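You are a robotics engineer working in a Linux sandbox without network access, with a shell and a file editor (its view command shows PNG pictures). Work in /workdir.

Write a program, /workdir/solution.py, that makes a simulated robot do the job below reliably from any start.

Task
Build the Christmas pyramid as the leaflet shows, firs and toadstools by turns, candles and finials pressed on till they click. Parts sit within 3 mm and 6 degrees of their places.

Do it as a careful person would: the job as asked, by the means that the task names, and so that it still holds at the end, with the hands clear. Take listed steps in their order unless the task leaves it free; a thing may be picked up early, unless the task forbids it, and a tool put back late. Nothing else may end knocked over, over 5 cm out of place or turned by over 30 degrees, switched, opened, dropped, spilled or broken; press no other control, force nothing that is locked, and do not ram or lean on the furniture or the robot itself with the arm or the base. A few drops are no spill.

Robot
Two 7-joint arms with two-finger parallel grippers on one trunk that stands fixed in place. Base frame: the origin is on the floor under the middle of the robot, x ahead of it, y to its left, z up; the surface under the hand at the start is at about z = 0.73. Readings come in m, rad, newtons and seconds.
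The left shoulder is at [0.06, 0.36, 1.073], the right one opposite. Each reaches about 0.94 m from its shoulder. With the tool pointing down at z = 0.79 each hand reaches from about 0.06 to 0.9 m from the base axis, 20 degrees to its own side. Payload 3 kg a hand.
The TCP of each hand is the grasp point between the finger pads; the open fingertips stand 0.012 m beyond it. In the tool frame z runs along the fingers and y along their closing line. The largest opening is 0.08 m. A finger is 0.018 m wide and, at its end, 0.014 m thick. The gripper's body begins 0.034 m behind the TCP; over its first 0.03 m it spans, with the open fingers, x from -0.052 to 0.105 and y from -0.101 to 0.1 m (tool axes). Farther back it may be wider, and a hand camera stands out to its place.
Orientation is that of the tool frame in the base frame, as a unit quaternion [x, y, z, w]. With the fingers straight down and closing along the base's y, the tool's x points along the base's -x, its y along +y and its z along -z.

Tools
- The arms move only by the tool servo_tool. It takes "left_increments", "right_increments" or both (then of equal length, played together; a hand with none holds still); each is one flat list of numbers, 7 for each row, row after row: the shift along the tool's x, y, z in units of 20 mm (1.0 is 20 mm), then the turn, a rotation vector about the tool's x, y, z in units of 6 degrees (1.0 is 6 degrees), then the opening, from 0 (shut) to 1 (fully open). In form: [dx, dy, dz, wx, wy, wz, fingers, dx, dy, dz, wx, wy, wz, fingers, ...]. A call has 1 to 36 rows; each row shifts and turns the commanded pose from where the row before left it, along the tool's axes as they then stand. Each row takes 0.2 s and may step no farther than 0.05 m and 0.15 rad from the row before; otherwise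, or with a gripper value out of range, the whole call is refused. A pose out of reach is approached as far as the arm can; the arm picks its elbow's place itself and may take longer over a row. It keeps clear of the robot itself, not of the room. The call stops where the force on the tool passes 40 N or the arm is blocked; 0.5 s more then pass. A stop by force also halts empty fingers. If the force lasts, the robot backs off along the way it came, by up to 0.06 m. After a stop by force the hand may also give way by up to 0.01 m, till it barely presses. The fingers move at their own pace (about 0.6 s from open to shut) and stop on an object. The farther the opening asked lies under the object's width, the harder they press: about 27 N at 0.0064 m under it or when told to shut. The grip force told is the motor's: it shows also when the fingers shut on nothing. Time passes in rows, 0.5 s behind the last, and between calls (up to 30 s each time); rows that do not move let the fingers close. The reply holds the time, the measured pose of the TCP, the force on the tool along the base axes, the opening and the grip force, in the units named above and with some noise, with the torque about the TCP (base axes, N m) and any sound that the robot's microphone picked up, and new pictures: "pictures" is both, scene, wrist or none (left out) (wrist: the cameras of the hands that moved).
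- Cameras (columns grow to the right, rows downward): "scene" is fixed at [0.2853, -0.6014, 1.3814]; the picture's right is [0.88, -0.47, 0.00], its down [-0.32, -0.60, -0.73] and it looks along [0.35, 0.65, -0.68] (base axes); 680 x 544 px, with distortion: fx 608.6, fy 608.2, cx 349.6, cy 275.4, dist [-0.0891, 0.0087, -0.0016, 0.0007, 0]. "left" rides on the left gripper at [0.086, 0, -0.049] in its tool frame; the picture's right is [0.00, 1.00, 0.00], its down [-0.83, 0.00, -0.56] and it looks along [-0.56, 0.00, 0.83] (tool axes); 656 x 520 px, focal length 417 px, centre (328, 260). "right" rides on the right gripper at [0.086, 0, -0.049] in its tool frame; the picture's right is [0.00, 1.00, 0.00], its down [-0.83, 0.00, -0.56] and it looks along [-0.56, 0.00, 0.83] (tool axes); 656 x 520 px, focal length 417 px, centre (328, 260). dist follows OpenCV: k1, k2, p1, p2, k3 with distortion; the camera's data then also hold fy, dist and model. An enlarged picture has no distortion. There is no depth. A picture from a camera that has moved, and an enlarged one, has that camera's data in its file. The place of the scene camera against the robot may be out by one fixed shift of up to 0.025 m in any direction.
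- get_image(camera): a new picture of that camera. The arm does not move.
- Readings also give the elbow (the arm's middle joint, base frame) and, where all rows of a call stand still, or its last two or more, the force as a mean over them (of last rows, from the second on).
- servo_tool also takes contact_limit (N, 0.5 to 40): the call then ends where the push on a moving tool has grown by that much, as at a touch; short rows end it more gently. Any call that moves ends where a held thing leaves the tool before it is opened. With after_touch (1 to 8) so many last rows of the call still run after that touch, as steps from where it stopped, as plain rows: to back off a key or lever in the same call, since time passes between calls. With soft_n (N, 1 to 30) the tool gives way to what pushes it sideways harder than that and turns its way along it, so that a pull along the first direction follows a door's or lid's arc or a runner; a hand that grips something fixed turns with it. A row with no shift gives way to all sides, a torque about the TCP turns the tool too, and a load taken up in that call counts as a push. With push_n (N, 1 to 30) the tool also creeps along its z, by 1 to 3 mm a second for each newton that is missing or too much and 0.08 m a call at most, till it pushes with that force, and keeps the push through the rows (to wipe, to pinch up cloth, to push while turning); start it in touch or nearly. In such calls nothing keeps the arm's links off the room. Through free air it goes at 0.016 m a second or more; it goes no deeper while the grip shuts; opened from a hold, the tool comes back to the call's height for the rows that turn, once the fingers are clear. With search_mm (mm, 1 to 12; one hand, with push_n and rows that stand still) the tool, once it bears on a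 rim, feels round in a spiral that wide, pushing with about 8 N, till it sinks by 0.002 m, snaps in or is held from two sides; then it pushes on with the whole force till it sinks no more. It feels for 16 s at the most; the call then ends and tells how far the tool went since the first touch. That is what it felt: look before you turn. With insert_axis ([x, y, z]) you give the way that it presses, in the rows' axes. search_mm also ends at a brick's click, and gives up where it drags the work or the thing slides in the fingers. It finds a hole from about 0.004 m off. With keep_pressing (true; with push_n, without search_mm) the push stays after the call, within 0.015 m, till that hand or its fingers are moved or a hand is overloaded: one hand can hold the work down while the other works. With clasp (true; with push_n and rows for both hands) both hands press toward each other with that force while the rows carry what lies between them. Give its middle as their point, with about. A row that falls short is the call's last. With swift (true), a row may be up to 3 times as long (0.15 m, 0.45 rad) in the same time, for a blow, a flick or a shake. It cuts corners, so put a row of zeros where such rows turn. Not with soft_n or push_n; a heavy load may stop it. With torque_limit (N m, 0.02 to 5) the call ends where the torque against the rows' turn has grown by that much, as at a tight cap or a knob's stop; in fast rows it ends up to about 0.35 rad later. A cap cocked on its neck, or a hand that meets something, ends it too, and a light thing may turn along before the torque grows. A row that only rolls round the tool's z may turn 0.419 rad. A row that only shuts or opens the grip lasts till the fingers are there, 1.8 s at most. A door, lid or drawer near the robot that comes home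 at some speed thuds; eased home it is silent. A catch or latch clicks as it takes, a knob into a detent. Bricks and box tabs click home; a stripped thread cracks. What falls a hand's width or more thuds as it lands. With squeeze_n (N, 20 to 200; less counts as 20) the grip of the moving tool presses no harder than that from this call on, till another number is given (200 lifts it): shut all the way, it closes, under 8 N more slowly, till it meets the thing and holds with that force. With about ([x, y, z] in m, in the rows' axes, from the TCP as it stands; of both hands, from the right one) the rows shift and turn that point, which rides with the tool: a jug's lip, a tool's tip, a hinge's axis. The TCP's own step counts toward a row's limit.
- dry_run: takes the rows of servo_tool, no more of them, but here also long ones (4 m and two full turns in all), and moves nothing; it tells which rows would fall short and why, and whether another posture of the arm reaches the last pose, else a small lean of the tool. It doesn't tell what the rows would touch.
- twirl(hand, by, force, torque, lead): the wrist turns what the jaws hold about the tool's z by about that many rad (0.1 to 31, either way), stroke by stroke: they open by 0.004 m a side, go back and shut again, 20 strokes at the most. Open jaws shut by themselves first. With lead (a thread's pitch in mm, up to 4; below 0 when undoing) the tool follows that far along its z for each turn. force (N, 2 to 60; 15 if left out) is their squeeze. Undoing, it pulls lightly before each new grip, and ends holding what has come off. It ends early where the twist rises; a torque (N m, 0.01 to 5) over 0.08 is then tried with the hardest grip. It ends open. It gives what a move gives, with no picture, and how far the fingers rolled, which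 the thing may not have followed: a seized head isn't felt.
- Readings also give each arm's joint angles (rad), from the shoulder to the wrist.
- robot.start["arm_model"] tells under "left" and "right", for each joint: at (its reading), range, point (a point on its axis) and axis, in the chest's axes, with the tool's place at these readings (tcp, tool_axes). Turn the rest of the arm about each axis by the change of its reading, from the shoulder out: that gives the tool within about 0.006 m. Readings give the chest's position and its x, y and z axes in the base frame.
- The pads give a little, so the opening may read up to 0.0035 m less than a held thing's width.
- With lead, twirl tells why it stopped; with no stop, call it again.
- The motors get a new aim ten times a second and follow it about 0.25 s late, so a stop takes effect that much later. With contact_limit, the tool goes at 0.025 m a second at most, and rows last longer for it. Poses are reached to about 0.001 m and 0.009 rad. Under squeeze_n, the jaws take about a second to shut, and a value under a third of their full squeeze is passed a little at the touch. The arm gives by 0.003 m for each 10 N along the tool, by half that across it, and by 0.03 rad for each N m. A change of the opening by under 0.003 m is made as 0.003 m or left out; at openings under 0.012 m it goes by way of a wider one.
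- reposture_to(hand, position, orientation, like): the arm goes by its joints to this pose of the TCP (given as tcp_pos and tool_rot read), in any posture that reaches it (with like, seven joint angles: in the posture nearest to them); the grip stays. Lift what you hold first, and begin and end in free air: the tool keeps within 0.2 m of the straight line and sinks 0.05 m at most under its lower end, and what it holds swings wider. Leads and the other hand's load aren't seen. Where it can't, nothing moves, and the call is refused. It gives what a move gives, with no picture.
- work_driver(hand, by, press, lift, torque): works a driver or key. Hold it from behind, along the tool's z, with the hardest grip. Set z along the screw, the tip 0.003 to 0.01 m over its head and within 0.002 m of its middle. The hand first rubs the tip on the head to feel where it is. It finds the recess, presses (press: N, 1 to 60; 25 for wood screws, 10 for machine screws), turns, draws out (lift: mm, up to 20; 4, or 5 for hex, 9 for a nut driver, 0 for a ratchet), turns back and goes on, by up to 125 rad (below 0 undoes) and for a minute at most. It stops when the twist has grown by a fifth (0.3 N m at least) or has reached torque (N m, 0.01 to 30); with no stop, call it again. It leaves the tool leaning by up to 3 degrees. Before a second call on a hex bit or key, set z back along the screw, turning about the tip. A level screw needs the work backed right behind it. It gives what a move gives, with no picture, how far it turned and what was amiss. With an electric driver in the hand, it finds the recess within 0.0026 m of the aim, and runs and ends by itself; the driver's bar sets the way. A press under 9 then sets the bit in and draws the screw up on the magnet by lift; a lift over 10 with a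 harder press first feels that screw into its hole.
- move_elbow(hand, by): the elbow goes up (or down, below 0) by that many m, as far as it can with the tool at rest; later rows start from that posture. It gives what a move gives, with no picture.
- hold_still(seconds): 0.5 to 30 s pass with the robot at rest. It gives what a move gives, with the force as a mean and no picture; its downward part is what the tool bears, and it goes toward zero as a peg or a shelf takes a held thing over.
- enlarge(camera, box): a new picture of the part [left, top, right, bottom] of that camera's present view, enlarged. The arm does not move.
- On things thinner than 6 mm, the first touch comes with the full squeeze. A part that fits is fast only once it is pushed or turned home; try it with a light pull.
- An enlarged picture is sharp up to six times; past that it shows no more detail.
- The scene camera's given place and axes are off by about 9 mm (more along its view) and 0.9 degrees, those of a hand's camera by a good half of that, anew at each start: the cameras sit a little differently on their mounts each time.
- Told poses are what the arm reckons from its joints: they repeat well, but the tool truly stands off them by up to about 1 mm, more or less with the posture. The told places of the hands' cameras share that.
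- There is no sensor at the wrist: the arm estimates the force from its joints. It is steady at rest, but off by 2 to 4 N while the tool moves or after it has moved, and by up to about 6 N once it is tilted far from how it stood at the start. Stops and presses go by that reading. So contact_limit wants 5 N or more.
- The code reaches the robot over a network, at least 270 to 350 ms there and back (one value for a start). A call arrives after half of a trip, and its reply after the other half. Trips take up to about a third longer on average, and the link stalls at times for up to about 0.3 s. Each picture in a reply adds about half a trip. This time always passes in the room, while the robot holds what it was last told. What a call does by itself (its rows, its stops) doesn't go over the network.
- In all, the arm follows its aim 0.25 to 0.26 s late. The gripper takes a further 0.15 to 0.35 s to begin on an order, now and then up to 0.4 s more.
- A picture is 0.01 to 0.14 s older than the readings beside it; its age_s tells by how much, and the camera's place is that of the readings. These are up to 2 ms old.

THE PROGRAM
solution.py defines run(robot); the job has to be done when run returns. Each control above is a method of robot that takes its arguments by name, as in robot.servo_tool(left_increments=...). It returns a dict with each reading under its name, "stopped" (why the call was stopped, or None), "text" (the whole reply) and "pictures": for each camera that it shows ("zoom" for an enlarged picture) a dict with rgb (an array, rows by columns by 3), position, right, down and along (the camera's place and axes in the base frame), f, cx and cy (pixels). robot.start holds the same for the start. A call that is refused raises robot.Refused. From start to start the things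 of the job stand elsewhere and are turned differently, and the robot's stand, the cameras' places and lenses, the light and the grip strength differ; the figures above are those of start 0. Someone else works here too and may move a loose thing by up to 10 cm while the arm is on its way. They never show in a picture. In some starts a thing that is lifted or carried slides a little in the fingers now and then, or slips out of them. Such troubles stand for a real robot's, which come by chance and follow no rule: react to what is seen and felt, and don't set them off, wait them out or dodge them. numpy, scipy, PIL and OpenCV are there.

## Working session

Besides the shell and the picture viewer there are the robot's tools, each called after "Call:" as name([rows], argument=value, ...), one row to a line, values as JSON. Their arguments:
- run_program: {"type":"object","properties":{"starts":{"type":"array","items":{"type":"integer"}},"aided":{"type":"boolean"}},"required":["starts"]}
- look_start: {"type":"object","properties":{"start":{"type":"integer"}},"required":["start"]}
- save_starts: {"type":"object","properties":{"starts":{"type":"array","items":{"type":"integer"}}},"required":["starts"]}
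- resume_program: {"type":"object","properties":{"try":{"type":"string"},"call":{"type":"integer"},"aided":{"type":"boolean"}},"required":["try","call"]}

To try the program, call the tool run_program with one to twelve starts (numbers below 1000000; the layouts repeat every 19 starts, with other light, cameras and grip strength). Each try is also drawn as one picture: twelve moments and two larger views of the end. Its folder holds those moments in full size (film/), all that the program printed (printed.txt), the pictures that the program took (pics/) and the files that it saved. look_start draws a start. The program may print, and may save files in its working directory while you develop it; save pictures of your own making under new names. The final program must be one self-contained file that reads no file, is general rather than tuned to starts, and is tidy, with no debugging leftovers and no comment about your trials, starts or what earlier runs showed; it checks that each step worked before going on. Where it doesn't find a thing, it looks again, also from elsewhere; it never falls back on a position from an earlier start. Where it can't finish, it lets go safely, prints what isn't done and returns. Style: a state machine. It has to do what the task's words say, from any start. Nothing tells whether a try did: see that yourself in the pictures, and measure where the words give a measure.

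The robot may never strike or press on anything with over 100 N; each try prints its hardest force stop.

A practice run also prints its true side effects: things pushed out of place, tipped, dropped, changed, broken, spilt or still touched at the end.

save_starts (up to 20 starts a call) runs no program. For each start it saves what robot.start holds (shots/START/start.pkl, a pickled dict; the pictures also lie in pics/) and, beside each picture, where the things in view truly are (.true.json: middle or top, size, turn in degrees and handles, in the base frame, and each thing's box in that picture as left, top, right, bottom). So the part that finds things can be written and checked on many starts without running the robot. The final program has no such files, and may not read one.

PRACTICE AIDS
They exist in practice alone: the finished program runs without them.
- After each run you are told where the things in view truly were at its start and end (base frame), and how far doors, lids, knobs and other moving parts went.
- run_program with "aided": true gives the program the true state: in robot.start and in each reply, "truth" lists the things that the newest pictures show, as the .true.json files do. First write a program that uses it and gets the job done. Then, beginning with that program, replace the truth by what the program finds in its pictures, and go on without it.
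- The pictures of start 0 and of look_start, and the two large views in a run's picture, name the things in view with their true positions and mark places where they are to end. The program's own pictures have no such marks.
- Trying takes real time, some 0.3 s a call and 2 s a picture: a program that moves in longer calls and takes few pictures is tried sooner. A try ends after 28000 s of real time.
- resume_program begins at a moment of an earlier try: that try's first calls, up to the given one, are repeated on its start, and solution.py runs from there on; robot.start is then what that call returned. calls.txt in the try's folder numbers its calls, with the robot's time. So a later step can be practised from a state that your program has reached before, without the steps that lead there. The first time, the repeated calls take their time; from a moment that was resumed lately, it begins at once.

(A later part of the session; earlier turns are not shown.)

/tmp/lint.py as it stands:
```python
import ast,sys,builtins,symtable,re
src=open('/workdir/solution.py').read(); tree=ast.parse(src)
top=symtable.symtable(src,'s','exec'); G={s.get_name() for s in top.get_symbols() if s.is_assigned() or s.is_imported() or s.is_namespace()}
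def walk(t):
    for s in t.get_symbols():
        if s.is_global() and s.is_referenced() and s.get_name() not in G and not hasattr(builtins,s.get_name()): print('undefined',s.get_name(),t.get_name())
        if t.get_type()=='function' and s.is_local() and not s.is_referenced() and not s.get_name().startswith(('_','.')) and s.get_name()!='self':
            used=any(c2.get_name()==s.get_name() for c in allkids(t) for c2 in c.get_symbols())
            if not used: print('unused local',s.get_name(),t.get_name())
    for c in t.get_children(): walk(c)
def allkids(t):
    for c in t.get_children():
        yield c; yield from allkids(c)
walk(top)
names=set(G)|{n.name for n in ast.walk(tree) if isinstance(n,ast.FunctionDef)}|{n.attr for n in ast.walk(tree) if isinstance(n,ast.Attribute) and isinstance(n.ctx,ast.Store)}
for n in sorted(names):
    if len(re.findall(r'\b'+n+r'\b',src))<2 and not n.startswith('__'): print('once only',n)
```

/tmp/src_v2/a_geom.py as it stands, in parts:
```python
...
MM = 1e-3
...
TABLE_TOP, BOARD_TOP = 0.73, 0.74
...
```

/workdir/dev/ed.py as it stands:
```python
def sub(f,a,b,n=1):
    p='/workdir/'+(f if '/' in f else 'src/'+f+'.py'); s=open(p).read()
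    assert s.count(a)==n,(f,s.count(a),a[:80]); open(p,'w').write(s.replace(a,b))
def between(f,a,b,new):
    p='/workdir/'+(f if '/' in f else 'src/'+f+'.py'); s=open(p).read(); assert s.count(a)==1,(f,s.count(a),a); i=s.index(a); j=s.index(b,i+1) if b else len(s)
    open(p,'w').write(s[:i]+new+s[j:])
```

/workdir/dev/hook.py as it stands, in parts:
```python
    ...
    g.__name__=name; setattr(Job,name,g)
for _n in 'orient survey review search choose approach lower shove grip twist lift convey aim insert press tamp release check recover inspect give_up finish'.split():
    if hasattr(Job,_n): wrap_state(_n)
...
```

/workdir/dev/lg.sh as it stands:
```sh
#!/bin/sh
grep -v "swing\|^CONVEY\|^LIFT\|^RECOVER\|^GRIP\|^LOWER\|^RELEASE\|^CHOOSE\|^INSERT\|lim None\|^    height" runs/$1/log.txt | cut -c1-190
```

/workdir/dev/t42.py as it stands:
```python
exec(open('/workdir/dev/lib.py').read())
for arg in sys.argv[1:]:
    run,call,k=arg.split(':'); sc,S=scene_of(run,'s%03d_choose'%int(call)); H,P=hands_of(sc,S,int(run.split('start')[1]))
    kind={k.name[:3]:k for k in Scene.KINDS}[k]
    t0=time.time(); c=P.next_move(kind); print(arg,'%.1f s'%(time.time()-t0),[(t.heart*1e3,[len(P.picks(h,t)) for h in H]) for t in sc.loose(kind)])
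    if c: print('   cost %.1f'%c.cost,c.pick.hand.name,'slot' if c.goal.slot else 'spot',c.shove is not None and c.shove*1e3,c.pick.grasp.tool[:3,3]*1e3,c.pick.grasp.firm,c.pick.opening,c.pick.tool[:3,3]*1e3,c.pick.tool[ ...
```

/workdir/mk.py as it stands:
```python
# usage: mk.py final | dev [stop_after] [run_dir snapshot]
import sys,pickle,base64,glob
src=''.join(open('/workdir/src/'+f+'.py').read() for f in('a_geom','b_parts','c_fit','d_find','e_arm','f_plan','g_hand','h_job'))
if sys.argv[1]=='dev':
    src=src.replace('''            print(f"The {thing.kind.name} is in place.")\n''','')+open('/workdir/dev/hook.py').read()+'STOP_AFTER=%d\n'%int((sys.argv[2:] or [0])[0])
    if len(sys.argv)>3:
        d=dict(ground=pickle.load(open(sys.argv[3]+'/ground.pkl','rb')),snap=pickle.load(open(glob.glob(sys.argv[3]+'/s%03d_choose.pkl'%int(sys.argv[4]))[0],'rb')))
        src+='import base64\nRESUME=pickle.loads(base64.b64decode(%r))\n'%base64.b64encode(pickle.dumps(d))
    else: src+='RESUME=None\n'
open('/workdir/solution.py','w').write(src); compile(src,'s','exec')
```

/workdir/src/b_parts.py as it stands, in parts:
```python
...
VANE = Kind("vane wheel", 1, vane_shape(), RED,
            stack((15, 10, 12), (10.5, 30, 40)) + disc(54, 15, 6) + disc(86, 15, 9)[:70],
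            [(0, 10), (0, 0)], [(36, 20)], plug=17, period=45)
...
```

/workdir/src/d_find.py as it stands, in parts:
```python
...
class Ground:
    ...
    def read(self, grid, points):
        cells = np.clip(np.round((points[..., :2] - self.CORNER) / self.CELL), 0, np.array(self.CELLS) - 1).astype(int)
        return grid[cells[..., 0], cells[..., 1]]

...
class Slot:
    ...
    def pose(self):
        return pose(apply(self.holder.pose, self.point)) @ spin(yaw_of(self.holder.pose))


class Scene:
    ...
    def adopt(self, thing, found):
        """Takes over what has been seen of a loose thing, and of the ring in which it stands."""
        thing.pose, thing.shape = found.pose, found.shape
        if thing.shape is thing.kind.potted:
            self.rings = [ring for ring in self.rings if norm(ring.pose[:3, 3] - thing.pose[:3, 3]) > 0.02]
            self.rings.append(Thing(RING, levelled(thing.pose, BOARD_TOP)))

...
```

```bash
cd /workdir && export OMP_NUM_THREADS=1 OPENBLAS_NUM_THREADS=1; sed -i 's/inspect give_up finish/inspect unload give_up finish/' dev/hook.py; cat > /tmp/e.py <<'E'
exec(open('dev/ed.py').read())
sub('d_find','''and of the ring in which it stands."""
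        thing.pose, thing.shape = found.pose, found.shape
        if thing.shape is thing.kind.potted:
''','''and of the ring or the peg that holds it."""
        thing.pose, thing.shape = found.pose, found.shape
        pegged = thing.kind is VANE and 5 * MM < thing.pose[2, 3] - BOARD_TOP < 15 * MM
        if pegged or thing.shape is thing.kind.potted:
''')
E
python3 /tmp/e.py; python3 /tmp/lint.py 2>&1 | tail -3; cat dev/hook.py | sed -n 55,120p | cut -c1-220; python3 mk.py dev 0 runs/034_start340 245
```

```text
unused local K run
once only TRUTH
once only os
        if name in('approach','check'): log('  ',self.carry.thing.kind.name,err(self.carry.thing))
        if name=='check' and self.carry.goal.slot: t=self.carry.thing; log('   off slot',(t.pose[:3,3]-self.carry.goal.slot.pose[:3,3])*1e3)
        if time.process_time()-t0>2: log('   cpu %.1f'%(time.process_time()-t0))
        return r
    g.__name__=name; setattr(Job,name,g)
for _n in 'orient survey review search choose approach lower shove grip twist lift convey aim insert press tamp release check recover inspect unload give_up finish'.split():
    if hasattr(Job,_n): wrap_state(_n)
_refit=refit
def refit(thing,view,*a,**k):
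    p0=thing.pose; q=_refit(thing,view,*a,**k); d=inverse(view.tool)@thing.pose@inverse(p0)@view.tool
    log('    refit v%d q %.2f'%(view.n,q),d[:3,3]*1e3,rotvec(d[:3,:3])/DEG,err(thing)); return q
_sight=Scene.sight
def sight(self,view):
    QS.clear(); p0=self.built[0].pose; r=_sight(self,view); f=self.built[0]
    log('    sight v%d %s q %.2f'%(view.n,r,max(QS)),(f.pose[:3,3]-p0[:3,3])*1e3,err(f),*['tt lean %s yaw %.0f'%(t.pose[:2,2]*178,yaw_of(t.pose)/DEG) for t in self.placed(TURNTABLE)]); return r
Scene.sight=sight
QS=[]; _fp=Scene.fit_pyramid
def fp(self,*a): r=_fp(self,*a); QS.append(r[0]); return r
Scene.fit_pyramid=fp
_confirm=Search.confirm
def confirm(self,start,rough=False,**k):
    t=_confirm(self,start,rough,**k)
    if not rough: log('    confirm %s v%s score %.2f moved'%(t.kind.name,[v.n for v in self.views],t.score),(t.heart-start.heart)*1e3,'potted'*(t.shape is t.kind.potted))
    return t
Search.confirm=confirm
_observe=Job.observe
def observe(self):
    _observe(self); h=self.hand
    if self.carry.goal.slot: log('    lag',(h.aim-h.tool)[:3,3]*1e3,'off',(h.tool@h.grasp-self.wanted(0)@h.grasp)[:3,3]*1e3)
Job.observe=observe
_height=Job.height
def height(self): h=_height(self); log('    height %.1f'%(h*1e3)); return h
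Job.height=height
def run(robot):
    j=Job(Spy(robot)); JOB[0]=j; t0=time.time()
    if RESUME:
        j.scene=Scene(Ground.__new__(Ground)); j.scene.ground.__dict__=pickle.loads(zlib.decompress(RESUME['ground'])); j.planner=Planner(j.scene,j.hands); S=RESUME['snap']
        K={k.name:k for k in Scene.KINDS}; j.scene.things=[Thing(K[n],p) for n,p,_,_ in S['things']]; j.scene.built=[j.scene.things[i] for i in S['built']]
        for t,(_,_,_,sl) in zip(j.scene.things,S['things']): t.slot=sl and Slot(j.scene.things[sl[0]],sl[1]/MM,sl[2])
        for h,(_,m,c,g,l,w,jw) in zip(j.hands,S['hands']): h.mount,h.cast,h.grasp,h.width,h.jaws,h.view=m,c,g,w,jw,None; h.load=None if l is None else j.scene.things[l]
        for h,b in zip(j.hands,S.get('bias',())): h.bias=b
        for t,p in zip(j.scene.things,S.get('potted',())): t.shape=t.kind.potted if p else t.shape
        for k,t in enumerate(j.scene.things): t.score=1; t.fast=S['fast'][k] if 'fast' in S else t.fast or t in j.scene.built; t.pose=pose(t.pose[:3,3],turn(rotvec(t.pose[:3,:3])))
        j.scene.ground.offboard=cv2.distanceTransform(1-j.scene.ground.boards,cv2.DIST_L2,5)*Ground.CELL
        j.scene.rings=[Thing(RING,p) for p in S.get('rings',())]
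        j.middle=S['middle']; j.hand=j.hands[S['hand']]; j.orient=j.choose
    if STOP_AFTER:
        ch=j.choose
        def choose():
            return None if len(j.scene.built)>=STOP_AFTER else ch()
        j.choose=choose
        if RESUME: j.orient=choose
    try: j.run()
    except Exception: log(traceback.format_exc()); print(traceback.format_exc()[-700:])
    print('sim %.0f real %.0f cpu %.0f calls %d views %d '%(j.robot.t,time.time()-t0,time.process_time(),j.robot.n,NV[0]))
```

Call:
resume_program(try="runs/034_start340", call=245, aided=true)

```text
start 340: the program ran to its end; ended at 827 s after 103 calls; force stops 0; side effects: none; picture: runs/035_start340/film.png
truly, at the start (base frame, m): pyramid foot middle [0.752, -0.004, 0.752], turned -86.0 degrees; pyramid turntable middle [0.775, 0.251, 0.829], turned -25.0 degrees; little fir middle [0.738, 0.424, 0.739], turned 14.0 degrees; toadstool middle [0.655, 0.237, 0.761], turned -90.0 degrees; little fir middle [0.638, 0.299, 0.768], turned 59.0 degrees; toadstool middle [0.732, 0.126, 0.743], turned 3.0 degrees; cross beam middle [0.59, 0.263, 0.754], turned -90.0 degrees; turned pillar middle [0.694, -0.165, 0.814], turned -87.0 degrees; turned pillar middle [0.629, -0.169, 0.814], turned -87.0 degrees; vane wheel middle [0.793, -0.269, 0.774], turned -87.0 degrees; red finial middle [0.63, -0.291, 0.749], turned 108.0 degrees; red finial middle [0.596, -0.427, 0.739], turned -126.0 degrees; pyramid candle middle [0.678, -0.221, 0.775], turned -87.0 degrees; pyramid candle middle [0.681, -0.265, 0.775], turned -87.0 degrees; pyramid candle middle [0.683, -0.309, 0.775], turned -87.0 degrees; pyramid candle middle [0.686, -0.353, 0.775], turned -87.0 degrees
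truly, at the end (base frame, m): pyramid foot middle [0.641, -0.02, 0.752], turned 171.0 degrees; pyramid turntable middle [0.641, -0.021, 0.843], turned 91.0 degrees; little fir middle [0.665, 0.004, 0.81], turned 178.0 degrees; toadstool middle [0.666, -0.045, 0.803], turned -18.0 degrees; little fir middle [0.616, -0.046, 0.81], turned -109.0 degrees; toadstool middle [0.616, 0.003, 0.804], turned 29.0 degrees; cross beam middle [0.641, -0.02, 0.884], turned 171.0 degrees; turned pillar middle [0.712, -0.031, 0.829], turned -71.0 degrees; turned pillar middle [0.57, -0.009, 0.829], turned -90.0 degrees; vane wheel middle [0.641, -0.021, 0.94], turned -71.0 degrees; red finial middle [0.57, -0.009, 0.902], turned 152.0 degrees; pyramid candle middle [0.596, 0.041, 0.791], turned -57.0 degrees; pyramid candle middle [0.702, 0.025, 0.791], turned 112.0 degrees; pyramid candle middle [0.685, -0.082, 0.791], turned -27.0 degrees; pyramid candle middle [0.579, -0.065, 0.791], turned -72.0 degrees
approach: the finial lies 6 mm and 3 degrees off
The pyramid is built.
sim 827 real 349 cpu 28 calls 103 views 27
```

```bash
cd /workdir && python3 mk.py dev 0 runs/034_start322 288; sh dev/lg.sh 035_start340 | grep -v '^ *$' | head -30 | cut -c1-170
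```

```text
  plan candle right cost 0.3 twist 0 spot tilts 15/17 low at [-3.2 -1.1 57.4] open 13
AIM t=594 call 3 view 1
    refit v2 q 0.96 [ 0.3 -0.  -0.2] [-0.1 -0.3  0. ] err [-0.9  1.4  0.7] tilt 0/2 z0 51
   #5 servo r rows 18 lim 8 -> z 57.6 F [-0.8, 1.6, 1.5] open 13.0  
CHECK t=604 call 7 view 3
    refit v3 q 0.95 [-2.6 -0.5  0.8] [-0.4  1.1 -1.4] err [-1.3  1.3 -0. ] tilt 1/0 z0 0
   candle err [-1.3  1.3  0. ] tilt 0/0 z0 0
  plan candle right cost 0.7 twist 0 slot tilts 15/15 low at [-0.8  0.  55.9] open 26
APPROACH t=604 call 7 view 3
    confirm candle v[4] score 0.93 moved [ 0.9 -1.1  1.2] 
   candle err [-0.4  0.2  1.2] tilt 0/0 z0 0
   #11 servo r rows 13 lim 8 -> z 56.4 F [1.0, 0.0, 0.4] open 26.1  
AIM t=623 call 16 view 4
    refit v5 q 0.91 [-0.7 -0.1  1. ] [ 0.1  0.6 -0. ] err [-1.  -2.2 -0.3] tilt 0/0 z0 78
    sight v5 True q 0.90 [-0.  -0.2 -0.3] err [-0.3 -1.5  0.4] tilt 0/0 z0 0 tt lean [ 0.2 -1.2] yaw -179
    lag [-0.5  0.2  0.1] off [-0.3 -1.1 52.6]
   #18 servo r rows 8 lim 8 -> z 99.9 F [0.4, -0.9, -0.4] open 13.0  
    refit v6 q 0.95 [-0.4  0.1 -0.1] [ 0.1  0.7 -0. ] err [-1.1 -1.5  0.6] tilt 1/0 z0 43
    sight v6 True q 0.91 [-0.   0.3 -0.1] err [-0.4 -1.2  0.2] tilt 0/0 z0 0 tt lean [ 0.6 -2.1] yaw -179
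    lag [ 0.3  0.6 -0.2] off [ 0.1 -0.4 17.2]
   #19 servo r rows 9 lim 8 -> z 83.8 F [-0.8, -0.7, 3.4] open 13.0  
PRESS t=631 call 19 view 6
   #20 servo r rows 6 lim 28.6 -> z 83.5 F [-4.2, -2.5, 14.6] open 13.0  
   #21 servo r rows 8 lim 17.4 -> z 82.8 F [-4.7, -2.0, 0.6] open 13.3 stopped in row 8 (right hand): the force on the tool changed by as much as  ['heard: snap']
CHECK t=641 call 23 view 7
    sight v7 True q 0.91 [2.2 1.2 0. ] err [-1.2 -2.   0.2] tilt 0/0 z0 0 tt lean [ 0.2 -1.3] yaw -179
    refit v7 q 0.92 [-1.3  0.2  0.4] [-0.   1.2  0. ] err [-0.5 -2.1  0. ] tilt 1/0 z0 26
   candle err [-0.5 -2.1  0. ] tilt 1/0 z0 26
   off slot [ 0.7  0.6 -0.1]
  plan beam left cost 0.3 twist 0 slot tilts 15/15 up at [-30.8   0.   14.9] open 38
```

Call:
resume_program(try="runs/034_start322", call=288, aided=true)

```text
start 322: the program ran to its end; ended at 803 s after 62 calls; force stops 1, the hardest at 40 N; side effects: none; picture: runs/036_start322/film.png
truly, at the start (base frame, m): pyramid foot middle [0.713, 0.109, 0.752], turned 172.0 degrees; pyramid turntable middle [0.755, 0.355, 0.829], turned -145.0 degrees; little fir middle [0.694, 0.52, 0.739], turned -175.0 degrees; toadstool middle [0.62, 0.335, 0.761], turned -90.0 degrees; little fir middle [0.62, 0.385, 0.768], turned -90.0 degrees; toadstool middle [0.62, 0.285, 0.761], turned -90.0 degrees; cross beam middle [0.543, 0.302, 0.753], turned 71.0 degrees; turned pillar middle [0.61, -0.065, 0.814], turned -90.0 degrees; turned pillar middle [0.545, -0.065, 0.814], turned -90.0 degrees; vane wheel middle [0.703, -0.175, 0.774], turned -90.0 degrees; red finial middle [0.53, -0.12, 0.749], turned 178.0 degrees; red finial middle [0.563, -0.306, 0.739], turned 155.0 degrees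; pyramid candle middle [0.591, -0.12, 0.775], turned -90.0 degrees; pyramid candle middle [0.591, -0.164, 0.775], turned -90.0 degrees; pyramid candle middle [0.591, -0.208, 0.775], turned -90.0 degrees; pyramid candle middle [0.591, -0.252, 0.775], turned -90.0 degrees
truly, at the end (base frame, m): pyramid foot middle [0.589, 0.09, 0.752], turned 170.0 degrees; pyramid turntable middle [0.591, 0.091, 0.843], turned 94.0 degrees; little fir middle [0.564, 0.113, 0.81], turned 3.0 degrees; toadstool middle [0.613, 0.117, 0.803], turned -92.0 degrees; little fir middle [0.617, 0.068, 0.81], turned 178.0 degrees; toadstool middle [0.568, 0.064, 0.804], turned 30.0 degrees; cross beam middle [0.59, 0.09, 0.884], turned -10.0 degrees; turned pillar middle [0.519, 0.103, 0.828], turned -90.0 degrees; turned pillar middle [0.661, 0.077, 0.829], turned -90.0 degrees; vane wheel middle [0.593, 0.091, 0.94], turned -141.0 degrees; red finial middle [0.519, 0.103, 0.902], turned 129.0 degrees; red finial middle [0.661, 0.077, 0.902], turned -73.0 degrees; pyramid candle middle [0.546, 0.153, 0.791], turned -87.0 degrees; pyramid candle middle [0.652, 0.133, 0.791], turned -132.0 degrees; pyramid candle middle [0.633, 0.027, 0.791], turned -15.0 degrees; pyramid candle middle [0.527, 0.046, 0.791], turned -60.0 degrees
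check: the vane wheel does not show where it was put
The pyramid is built.
sim 803 real 173 cpu 27 calls 62 views 22
```

```bash
cd /workdir && cat runs/036_start322/log.txt | head -60 | cut -c1-190; grep -c . runs/036_start322/log.txt; tail -22 runs/036_start322/log.txt | cut -c1-190
```

```text
CHOOSE t=0 call 0 view 1
  plan vane wheel right cost -0.4 twist 0 spot tilts 0/0 low at [ 0.   0.1 38.7] open 19
CONVEY t=0 call 0 view 1
   #1 swing r [ 655.5  -25.3 1007.3] qerr 0.01 open 18.8 
   #2 swing r [ 720.3 -139.9  828.2] qerr 0.03 open 18.8 
AIM t=677 call 2 view 1
   #3 servo r rows 1 lim None -> z 98.2 F [0.4, -2.2, 1.4] open 18.8  ['stops so far: 1, the hardest at 40 N']
    refit v2 q 0.94 [-0.3 -0.   3.8] [-0.   0.1  3.2] err [1.  0.8 0.7] tilt 0/0 z0 56
INSERT t=678 call 3 view 2
    height 46.2
   #4 servo r rows 17 lim 8 -> z 57.7 F [0.6, -0.4, 0.3] open 18.9 stopped in row 17 (right hand): the force on the tool changed by as much as ['stops so far: 1, the hardest at 40 N']
RELEASE t=683 call 4 view 2
   #5 servo r rows 1 lim None -> z 57.7 F [0.4, -0.6, 0.7] open 26.9  ['stops so far: 1, the hardest at 40 N']
   #6 servo r rows 6 lim None -> z 97.3 F [-1.2, -0.7, 0.8] open 26.9  ['stops so far: 1, the hardest at 40 N']
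CHECK t=687 call 6 view 3
    refit v3 q 0.22 [-0.3  1.2 -0.2] [1.  1.3 0.2] err [ 6.9  0.1 -0.3] tilt 2/0 z0 10
  TROUBLE the vane wheel does not show where it was put
RECOVER t=687 call 6 view 3
CHOOSE t=687 call 6 view 3
REVIEW t=687 call 6 view 3
   #7 swing r [ 683.9 -182.4  978.9] qerr 0.02 open 26.9 
   #8 servo r rows 1 lim None -> z 248.7 F [0.2, -1.4, 0.0] open 79.9  ['stops so far: 1, the hardest at 40 N']
   #10 swing r [ 664.2 -140.1  978. ] qerr 0.00 open 79.9 
   #12 swing r [ 677.3 -104.3  978.7] qerr 0.01 open 79.9 
    forgot [] missing ['fir']
     vane wheel 0.92 [ 713.  -138.8  740. ] axis [ 0.  0. 10.] err [ 1.   1.2 -0.5] tilt 0/0 z0 10
   cpu 2.6
CHOOSE t=696 call 13 view 6
SEARCH t=696 call 13 view 6
   #14 swing r [607.   39.9 996.3] qerr 0.02 open 79.9 
   #16 swing r [653.8  73.3 992.6] qerr 0.00 open 79.9 
   #17 swing r [679.4  92.  982.1] qerr 0.04 open 79.9 
   #19 swing r [ 671.    19.  1002.8] qerr 0.01 open 79.9 
   #20 swing r [ 613.5  -54.9 1005.7] qerr 0.01 open 79.9 
   #22 swing r [ 641.6 -261.  1043.3] qerr 0.01 open 79.9 
   #24 swing r [ 608.4 -195.  1013.6] qerr 0.01 open 79.9 
   #26 swing r [ 359.4 -500.3 1099.9] qerr 0.01 open 79.9 
   #27 swing l [ 530.5  389.9 1068.4] qerr 0.01 open 27.6 
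   #28 swing l [626.1 168.2 962.7] qerr 0.03 open 27.6 
   #29 servo l rows 1 lim None -> z 232.5 F [0.6, 0.2, 0.3] open 79.9  ['stops so far: 1, the hardest at 40 N']
   #31 swing l [679.  127.5 982. ] qerr 0.01 open 79.9 
   #33 swing l [ 613.6  272.3 1005.9] qerr 0.10 open 79.9 
   #35 swing l [ 642.1  478.9 1043.4] qerr 0.01 open 79.9 
   #37 swing l [ 609.   412.8 1013.8] qerr 0.05 open 79.9 
    confirm foot v[7, 8, 9, 10, 11, 12, 13, 14, 15, 16] score 0.54 moved [ 0.  -0.  -1.2] 
    confirm turntable v[7, 8, 9, 10, 11, 12, 13, 14, 15, 16] score 0.79 moved [ 0.4 -0.3 -0.1] 
    confirm fir v[7, 8, 9, 10, 11, 12, 13, 14, 15, 16] score 0.70 moved [-0.2 -1.2  0.3] 
    confirm toadstool v[7, 8, 9, 10, 11, 12, 13, 14, 15, 16] score 0.81 moved [ 1.7  0.1 -0.1] 
    confirm toadstool v[7, 8, 9, 10, 11, 12, 13, 14, 15, 16] score 0.89 moved [-0.3  0.5 -0.5] 
    confirm pillar v[7, 8, 9, 10, 11, 12, 13, 14, 15, 16] score 0.84 moved [ 0.3 -0.3 -0.2] 
    confirm pillar v[7, 8, 9, 10, 11, 12, 13, 14, 15, 16] score 0.87 moved [ 0.5 -0.6  0.2] 
    confirm beam v[7, 8, 9, 10, 11, 12, 13, 14, 15, 16] score 0.98 moved [ 0.6 -0.2 -0.2] 
    confirm vane wheel v[7, 8, 9, 10, 11, 12, 13, 14, 15, 16] score 0.90 moved [-0.1 -0.4  0.6] 
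    forgot [] missing []
     fir 0.66 [616.3  68.3 782.1] axis [ 0.1  0.1 10. ] err [0.5 1.5 0.1] tilt 1/0 z0 52
   cpu 11.3
CHOOSE t=736 call 38 view 16
CHOOSE t=736 call 38 view 16
  plan vane wheel right cost 0.2 twist 0 slot tilts 0/0 low at [ 0.  0. 39.] open 32
APPROACH t=736 call 38 view 16
119
    refit v20 q 0.92 [-0.4  0.  -0.2] [-1.   0.7  0. ] err [-0.4  2.1  0.4] tilt 1/1 z0 184
   vane wheel err [-0.4  2.1  0.4] tilt 1/1 z0 184
   off slot [-1.6 -0.2  0.2]
CHOOSE t=780 call 53 view 20
INSPECT t=780 call 53 view 20
   #54 swing r [ 486.9  -11.  1021. ] qerr 0.03 open 28.0 
   #55 servo r rows 1 lim None -> z 291.0 F [0.8, -0.6, 1.7] open 79.9  ['stops so far: 1, the hardest at 40 N']
   #57 swing r [ 472.    61.3 1023.3] qerr 0.00 open 79.9 
   #58 swing r [ 450.1  128.4 1021. ] qerr 0.01 open 79.9 
    confirm foot v[21, 22] score 0.48 moved [0.7 0.7 0. ] 
    confirm fir v[21, 22] score 0.73 moved [-0.3 -1.7  0.9] 
    confirm toadstool v[21, 22] score 0.84 moved [ 2.  -0.8  1.4] 
    confirm toadstool v[21, 22] score 0.83 moved [ 1.1  0.7 -1. ] 
    confirm pillar v[21, 22] score 0.85 moved [-0.2 -1.   1.4] 
    confirm fir v[21, 22] score 0.82 moved [ 2.1  1.7 -0.1] 
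    confirm vane wheel v[21, 22] score 0.88 moved [3.7 1.5 0.8] 
    forgot [] missing []
   cpu 6.9
FINISH t=789 call 59 view 22
   #60 swing r [ 449.5  -88.7 1100.8] qerr 0.04 open 79.9 
   #61 swing r [ 359.9 -250.4 1100.1] qerr 0.02 open 79.9 
   #62 swing l [ 360.3  250.4 1099.9] qerr 0.02 open 79.9 
```

```bash
cd /workdir && export OMP_NUM_THREADS=1 OPENBLAS_NUM_THREADS=1; grep -n 'plan\|TROUBLE' runs/030_start314/log.txt | sed -n 8,20p | cut -c1-150; python3 dev/t42.py 030_start314:157:toa 030_start314:157:fir; python3 mk.py final; cp solution.py dev/final_v4.py; python3 mk.py dev 0
```

```text
219:  plan turntable left cost 1.4 twist -45 spot tilts 2/2 low at [  0.   0. 157.] open 18
237:  plan fir left cost 1.3 twist 0 slot tilts 30/30 low at [-1.5  0.  23.6] open 37
277:  plan toadstool left cost 3.1 twist 0 spot tilts 8/8 up at [-8.5  0.  27. ] open 39
306:  plan turntable left cost 1.5 twist 90 spot tilts 2/2 low at [  0.   0. 157.] open 18
324:  plan toadstool left cost 1.4 twist 0 slot tilts 37/45 low at [-7.6  0.  29.1] open 39
344:  TROUBLE the pyramid does not show as expected
369:  plan toadstool left cost 0.3 twist 0 slot tilts 10/52 low at [-8.5  0.8 28.5] open 26
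397:  TROUBLE no way is free to move the toadstool
419:  TROUBLE no way is free to move the toadstool
440:  TROUBLE no way is free to move the toadstool
461:  TROUBLE no way is free to move the toadstool
482:  TROUBLE no way is free to move the toadstool
503:  TROUBLE no way is free to move the toadstool
030_start314:157:toa 2.1 s [(array([653.8, 163.7, 793.7]), [1, 1])]
030_start314:157:fir 0.0 s []
```

Call:
run_program(starts=[359,360,352,342,343,344], aided=true)

```text
start 359: the program ran to its end; ended at 1134 s after 477 calls; force stops 0; side effects: none; picture: runs/037_start359/film.png
truly, at the start (base frame, m): pyramid foot middle [0.752, -0.004, 0.752], turned -86.0 degrees; pyramid turntable middle [0.775, 0.251, 0.829], turned -25.0 degrees; little fir middle [0.738, 0.424, 0.739], turned 14.0 degrees; toadstool middle [0.655, 0.237, 0.761], turned -90.0 degrees; little fir middle [0.638, 0.298, 0.768], turned 59.0 degrees; toadstool middle [0.732, 0.126, 0.743], turned 3.0 degrees; cross beam middle [0.59, 0.263, 0.754], turned -90.0 degrees; turned pillar middle [0.694, -0.165, 0.814], turned -87.0 degrees; turned pillar middle [0.629, -0.169, 0.814], turned -87.0 degrees; vane wheel middle [0.793, -0.27, 0.774], turned -87.0 degrees; red finial middle [0.63, -0.291, 0.749], turned 108.0 degrees; red finial middle [0.596, -0.428, 0.739], turned -126.0 degrees; pyramid candle middle [0.678, -0.221, 0.775], turned -87.0 degrees; pyramid candle middle [0.681, -0.265, 0.775], turned -87.0 degrees; pyramid candle middle [0.683, -0.309, 0.775], turned -87.0 degrees; pyramid candle middle [0.686, -0.353, 0.775], turned -87.0 degrees
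truly, at the end (base frame, m): pyramid foot middle [0.64, -0.018, 0.752], turned 170.0 degrees; pyramid turntable middle [0.64, -0.018, 0.843], turned -42.0 degrees; little fir middle [0.641, -0.052, 0.81], turned -88.0 degrees; toadstool middle [0.605, -0.019, 0.803], turned -151.0 degrees; little fir middle [0.638, 0.017, 0.81], turned 118.0 degrees; toadstool middle [0.674, -0.016, 0.804], turned -11.0 degrees; cross beam middle [0.64, -0.018, 0.884], turned 170.0 degrees; turned pillar middle [0.711, -0.03, 0.828], turned -72.0 degrees; turned pillar middle [0.569, -0.006, 0.828], turned -88.0 degrees; vane wheel middle [0.64, -0.018, 0.94], turned -26.0 degrees; red finial middle [0.711, -0.03, 0.902], turned -84.0 degrees; red finial middle [0.569, -0.006, 0.902], turned 153.0 degrees; pyramid candle middle [0.596, 0.044, 0.791], turned -57.0 degrees; pyramid candle middle [0.702, 0.026, 0.791], turned -177.0 degrees; pyramid candle middle [0.578, -0.062, 0.791], turned -116.0 degrees; pyramid candle middle [0.684, -0.08, 0.791], turned -27.0 degrees
aim: the left arm was stopped: stopped in row 4 (left hand): the force on the tool changed by as much as was asked; the commanded pose now lies on the row's line, as far along as the tool got
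aim: the left arm was stopped: stopped in row 3 (left hand): the force on the tool changed by as much as was asked; the commanded pose now lies on the row's line, as far along as the tool got
aim: the left arm was stopped: stopped in row 3 (left hand): the force on the tool changed by as much as was asked; the commanded pose now lies on the row's line, as far along as the tool got
approach: the beam lies 8 mm and 7 degrees off
aim: the left arm was stopped: stopped in row 7 (left hand): the force on the tool changed by as much as was asked; the commanded pose now lies on the row's line, as far along as the tool got
aim: the left arm was stopped: stopped in row 4 (left hand): the force on the tool changed by as much as was asked; the commanded pose now lies on the row's line, as far along as the tool got
aim: the left arm was stopped: stopped in row 4 (left hand): the force on the tool changed by as much as was asked; the commanded pose now lies on the row's line, as far along as the tool got
choose: no way is free to move the beam
lower: the fingers met something 7 mm over the grasp
aim: the left arm was stopped: stopped in row 4 (left hand): the force on the tool changed by as much as was asked; the commanded pose now lies on the row's line, as far along as the tool got
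aim: the left arm was stopped: stopped in row 7 (left hand): the force on the tool changed by as much as was asked; the commanded pose now lies on the row's line, as far along as the tool got
approach: the beam lies 6 mm and 7 degrees off
aim: the left arm was stopped: stopped in row 4 (left hand): the force on the tool changed by as much as was asked; the commanded pose now lies on the row's line, as far along as the tool got
aim: the left arm was stopped: stopped in row 5 (left hand): the force on the tool changed by as much as was asked; the commanded pose now lies on the row's line, as far along as the tool got
approach: the finial lies 26 mm and 155 degrees off
approach: the finial lies 23 mm and 160 degrees off
The pyramid is built.
sim 1134 real 1648 cpu 216 calls 477 views 164

start 360: the program ran to its end; ended at 706 s after 290 calls; force stops 0; side effects: none; picture: runs/037_start360/film.png
truly, at the start (base frame, m): pyramid foot middle [0.713, 0.109, 0.752], turned 172.0 degrees; pyramid turntable middle [0.755, 0.355, 0.829], turned -145.0 degrees; little fir middle [0.694, 0.52, 0.739], turned -175.0 degrees; toadstool middle [0.62, 0.335, 0.761], turned -90.0 degrees; little fir middle [0.62, 0.385, 0.768], turned -90.0 degrees; toadstool middle [0.62, 0.285, 0.761], turned -90.0 degrees; cross beam middle [0.543, 0.302, 0.753], turned 71.0 degrees; turned pillar middle [0.61, -0.065, 0.814], turned -90.0 degrees; turned pillar middle [0.545, -0.065, 0.814], turned -90.0 degrees; vane wheel middle [0.703, -0.175, 0.774], turned -90.0 degrees; red finial middle [0.53, -0.12, 0.749], turned 178.0 degrees; red finial middle [0.563, -0.306, 0.739], turned 155.0 degrees; pyramid candle middle [0.591, -0.12, 0.775], turned -90.0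 degrees; pyramid candle middle [0.591, -0.164, 0.775], turned -90.0 degrees; pyramid candle middle [0.591, -0.208, 0.775], turned -90.0 degrees; pyramid candle middle [0.591, -0.252, 0.775], turned -90.0 degrees
truly, at the end (base frame, m): pyramid foot middle [0.59, 0.082, 0.752], turned 171.0 degrees; pyramid turntable middle [0.591, 0.083, 0.843], turned -141.0 degrees; little fir middle [0.587, 0.048, 0.81], turned -161.0 degrees; toadstool middle [0.555, 0.086, 0.804], turned 29.0 degrees; little fir middle [0.594, 0.117, 0.81], turned -61.0 degrees; toadstool middle [0.624, 0.079, 0.803], turned -150.0 degrees; cross beam middle [0.59, 0.082, 0.884], turned -10.0 degrees; turned pillar middle [0.661, 0.07, 0.828], turned -75.0 degrees; turned pillar middle [0.518, 0.094, 0.828], turned -90.0 degrees; vane wheel middle [0.591, 0.083, 0.94], turned -75.0 degrees; red finial middle [0.518, 0.094, 0.902], turned 113.0 degrees; red finial middle [0.661, 0.07, 0.902], turned -71.0 degrees; pyramid candle middle [0.545, 0.144, 0.791], turned -44.0 degrees; pyramid candle middle [0.652, 0.126, 0.791], turned -120.0 degrees; pyramid candle middle [0.634, 0.02, 0.791], turned -15.0 degrees; pyramid candle middle [0.528, 0.037, 0.791], turned -62.0 degrees
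approach: the turntable is not where it was
approach: the beam lies 8 mm and 7 degrees off
The pyramid is built.
sim 706 real 1122 cpu 153 calls 290 views 95

start 352: the program ran to its end; ended at 807 s after 332 calls; force stops 0; side effects: none; picture: runs/037_start352/film.png
truly, at the start (base frame, m): pyramid foot middle [0.767, 0.141, 0.752], turned -91.0 degrees; pyramid turntable middle [0.868, 0.396, 0.829], turned 50.0 degrees; little fir middle [0.671, 0.486, 0.768], turned -126.0 degrees; toadstool middle [0.71, 0.377, 0.761], turned 125.0 degrees; little fir middle [0.72, 0.435, 0.768], turned -90.0 degrees; toadstool middle [0.832, 0.273, 0.743], turned 177.0 degrees; cross beam middle [0.653, 0.363, 0.754], turned -96.0 degrees; turned pillar middle [0.71, -0.007, 0.814], turned -90.0 degrees; turned pillar middle [0.645, -0.006, 0.814], turned -90.0 degrees; vane wheel middle [0.802, -0.117, 0.774], turned -90.0 degrees; red finial middle [0.63, -0.057, 0.749], turned -149.0 degrees; red finial middle [0.622, -0.201, 0.749], turned -75.0 degrees; pyramid candle middle [0.691, -0.061, 0.775], turned -90.0 degrees; pyramid candle middle [0.69, -0.105, 0.775], turned -90.0 degrees; pyramid candle middle [0.69, -0.149, 0.775], turned -90.0 degrees; pyramid candle middle [0.69, -0.193, 0.775], turned -90.0 degrees
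truly, at the end (base frame, m): pyramid foot middle [0.689, 0.14, 0.752], turned -10.0 degrees; pyramid turntable middle [0.689, 0.14, 0.843], turned 50.0 degrees; little fir middle [0.686, 0.175, 0.81], turned -125.0 degrees; toadstool middle [0.654, 0.137, 0.803], turned -21.0 degrees; little fir middle [0.692, 0.106, 0.81], turned 105.0 degrees; toadstool middle [0.724, 0.143, 0.803], turned 87.0 degrees; cross beam middle [0.689, 0.14, 0.884], turned -9.0 degrees; turned pillar middle [0.76, 0.128, 0.829], turned -75.0 degrees; turned pillar middle [0.618, 0.152, 0.829], turned -76.0 degrees; vane wheel middle [0.689, 0.14, 0.94], turned -61.0 degrees; red finial middle [0.619, 0.152, 0.902], turned 175.0 degrees; red finial middle [0.76, 0.128, 0.902], turned -101.0 degrees; pyramid candle middle [0.645, 0.203, 0.791], turned -76.0 degrees; pyramid candle middle [0.751, 0.184, 0.791], turned -131.0 degrees; pyramid candle middle [0.627, 0.096, 0.791], turned 0.0 degrees; pyramid candle middle [0.733, 0.078, 0.791], turned -16.0 degrees
The pyramid is built.
sim 807 real 1239 cpu 178 calls 332 views 98

start 342: the program ran to its end; ended at 707 s after 291 calls; force stops 0; side effects: none; picture: runs/037_start342/film.png
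truly, at the start (base frame, m): pyramid foot middle [0.605, 0.054, 0.752], turned 105.0 degrees; pyramid turntable middle [0.72, 0.29, 0.829], turned -90.0 degrees; little fir middle [0.626, 0.451, 0.758], turned 28.0 degrees; toadstool middle [0.62, 0.285, 0.761], turned -90.0 degrees; little fir middle [0.62, 0.335, 0.768], turned -90.0 degrees; toadstool middle [0.62, 0.235, 0.761], turned -90.0 degrees; cross beam middle [0.535, 0.275, 0.754], turned -80.0 degrees; turned pillar middle [0.61, -0.115, 0.814], turned -90.0 degrees; turned pillar middle [0.545, -0.115, 0.814], turned -90.0 degrees; vane wheel middle [0.703, -0.225, 0.774], turned -90.0 degrees; red finial middle [0.53, -0.206, 0.749], turned 11.0 degrees; red finial middle [0.557, -0.348, 0.739], turned 114.0 degrees; pyramid candle middle [0.591, -0.17, 0.775], turned -90.0 degrees; pyramid candle middle [0.591, -0.214, 0.775], turned -90.0 degrees; pyramid candle middle [0.591, -0.258, 0.775], turned -90.0 degrees; pyramid candle middle [0.591, -0.302, 0.775], turned -90.0 degrees
truly, at the end (base frame, m): pyramid foot middle [0.588, 0.031, 0.752], turned 170.0 degrees; pyramid turntable middle [0.588, 0.031, 0.843], turned -64.0 degrees; little fir middle [0.577, -0.002, 0.81], turned 162.0 degrees; toadstool middle [0.555, 0.043, 0.803], turned 43.0 degrees; little fir middle [0.6, 0.064, 0.81], turned -77.0 degrees; toadstool middle [0.62, 0.019, 0.804], turned -165.0 degrees; cross beam middle [0.588, 0.031, 0.884], turned -10.0 degrees; turned pillar middle [0.517, 0.043, 0.829], turned -42.0 degrees; turned pillar middle [0.659, 0.018, 0.829], turned -61.0 degrees; vane wheel middle [0.588, 0.031, 0.94], turned -45.0 degrees; red finial middle [0.517, 0.043, 0.902], turned 180.0 degrees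; red finial middle [0.659, 0.018, 0.902], turned 157.0 degrees; pyramid candle middle [0.545, 0.094, 0.791], turned -88.0 degrees; pyramid candle middle [0.651, 0.074, 0.791], turned -134.0 degrees; pyramid candle middle [0.632, -0.032, 0.791], turned -17.0 degrees; pyramid candle middle [0.525, -0.013, 0.791], turned -61.0 degrees
The pyramid is built.
sim 707 real 1103 cpu 146 calls 291 views 92

start 343: the program ran to its end; ended at 727 s after 299 calls; force stops 0; side effects: none; picture: runs/037_start343/film.png
truly, at the start (base frame, m): pyramid foot middle [0.807, 0.058, 0.752], turned 95.0 degrees; pyramid turntable middle [0.866, 0.306, 0.829], turned 149.0 degrees; little fir middle [0.723, 0.491, 0.74], turned 146.0 degrees; toadstool middle [0.72, 0.285, 0.761], turned -90.0 degrees; little fir middle [0.72, 0.335, 0.768], turned -90.0 degrees; toadstool middle [0.864, 0.197, 0.761], turned -137.0 degrees; cross beam middle [0.633, 0.25, 0.753], turned 99.0 degrees; turned pillar middle [0.71, -0.115, 0.814], turned -90.0 degrees; turned pillar middle [0.645, -0.115, 0.814], turned -90.0 degrees; vane wheel middle [0.803, -0.225, 0.774], turned -90.0 degrees; red finial middle [0.624, -0.23, 0.749], turned -175.0 degrees; red finial middle [0.655, -0.347, 0.739], turned 172.0 degrees; pyramid candle middle [0.691, -0.17, 0.775], turned -90.0 degrees; pyramid candle middle [0.691, -0.214, 0.775], turned -90.0 degrees; pyramid candle middle [0.691, -0.258, 0.775], turned -90.0 degrees; pyramid candle middle [0.691, -0.302, 0.775], turned -90.0 degrees
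truly, at the end (base frame, m): pyramid foot middle [0.691, 0.03, 0.752], turned -15.0 degrees; pyramid turntable middle [0.691, 0.03, 0.843], turned 58.0 degrees; little fir middle [0.658, 0.022, 0.81], turned 173.0 degrees; toadstool middle [0.699, -0.004, 0.803], turned -165.0 degrees; little fir middle [0.725, 0.038, 0.81], turned -163.0 degrees; toadstool middle [0.683, 0.064, 0.804], turned -164.0 degrees; cross beam middle [0.691, 0.03, 0.884], turned 165.0 degrees; turned pillar middle [0.621, 0.049, 0.828], turned -88.0 degrees; turned pillar middle [0.76, 0.011, 0.828], turned -58.0 degrees; vane wheel middle [0.691, 0.029, 0.94], turned -75.0 degrees; red finial middle [0.621, 0.049, 0.902], turned 178.0 degrees; pyramid candle middle [0.757, 0.067, 0.791], turned -118.0 degrees; pyramid candle middle [0.653, 0.096, 0.791], turned -60.0 degrees; pyramid candle middle [0.729, -0.037, 0.791], turned 135.0 degrees; pyramid candle middle [0.624, -0.008, 0.791], turned -16.0 degrees
approach: the beam lies 7 mm and 7 degrees off
The pyramid is built.
sim 726 real 1152 cpu 154 calls 299 views 99

start 344: the program ran to its end; ended at 810 s after 344 calls; force stops 0; side effects: none; picture: runs/037_start344/film.png
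truly, at the start (base frame, m): pyramid foot middle [0.778, 0.012, 0.752], turned -16.0 degrees; pyramid turntable middle [0.793, 0.246, 0.829], turned -1.0 degrees; little fir middle [0.705, 0.442, 0.739], turned -2.0 degrees; toadstool middle [0.67, 0.235, 0.761], turned -90.0 degrees; little fir middle [0.67, 0.285, 0.768], turned -90.0 degrees; toadstool middle [0.629, 0.124, 0.743], turned -2.0 degrees; cross beam middle [0.605, 0.26, 0.754], turned -90.0 degrees; turned pillar middle [0.682, -0.172, 0.814], turned -89.0 degrees; turned pillar middle [0.617, -0.173, 0.814], turned -89.0 degrees; vane wheel middle [0.777, -0.281, 0.774], turned -89.0 degrees; red finial middle [0.615, -0.25, 0.751], turned -89.0 degrees; red finial middle [0.61, -0.371, 0.749], turned -45.0 degrees; pyramid candle middle [0.664, -0.228, 0.775], turned -89.0 degrees; pyramid candle middle [0.664, -0.272, 0.775], turned -89.0 degrees; pyramid candle middle [0.665, -0.316, 0.775], turned -89.0 degrees; pyramid candle middle [0.666, -0.36, 0.775], turned -89.0 degrees
truly, at the end (base frame, m): pyramid foot middle [0.639, -0.03, 0.752], turned -10.0 degrees; pyramid turntable middle [0.639, -0.03, 0.843], turned -2.0 degrees; little fir middle [0.663, -0.055, 0.81], turned 48.0 degrees; toadstool middle [0.614, -0.054, 0.804], turned 44.0 degrees; little fir middle [0.616, -0.005, 0.81], turned -16.0 degrees; toadstool middle [0.665, -0.006, 0.803], turned -41.0 degrees; cross beam middle [0.639, -0.03, 0.884], turned 170.0 degrees; turned pillar middle [0.71, -0.043, 0.828], turned -74.0 degrees; turned pillar middle [0.568, -0.017, 0.828], turned -89.0 degrees; vane wheel middle [0.64, -0.03, 0.94], turned -59.0 degrees; red finial middle [0.568, -0.017, 0.902], turned -87.0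 degrees; red finial middle [0.71, -0.043, 0.902], turned -58.0 degrees; pyramid candle middle [0.596, 0.033, 0.791], turned -62.0 degrees; pyramid candle middle [0.702, 0.013, 0.791], turned -165.0 degrees; pyramid candle middle [0.577, -0.074, 0.791], turned -119.0 degrees; pyramid candle middle [0.683, -0.093, 0.791], turned -14.0 degrees
aim: the finial does not come to rest over its place
aim: the finial does not come to rest over its place
aim: the finial does not come to rest over its place
The pyramid is built.
sim 809 real 1253 cpu 157 calls 344 views 113
```

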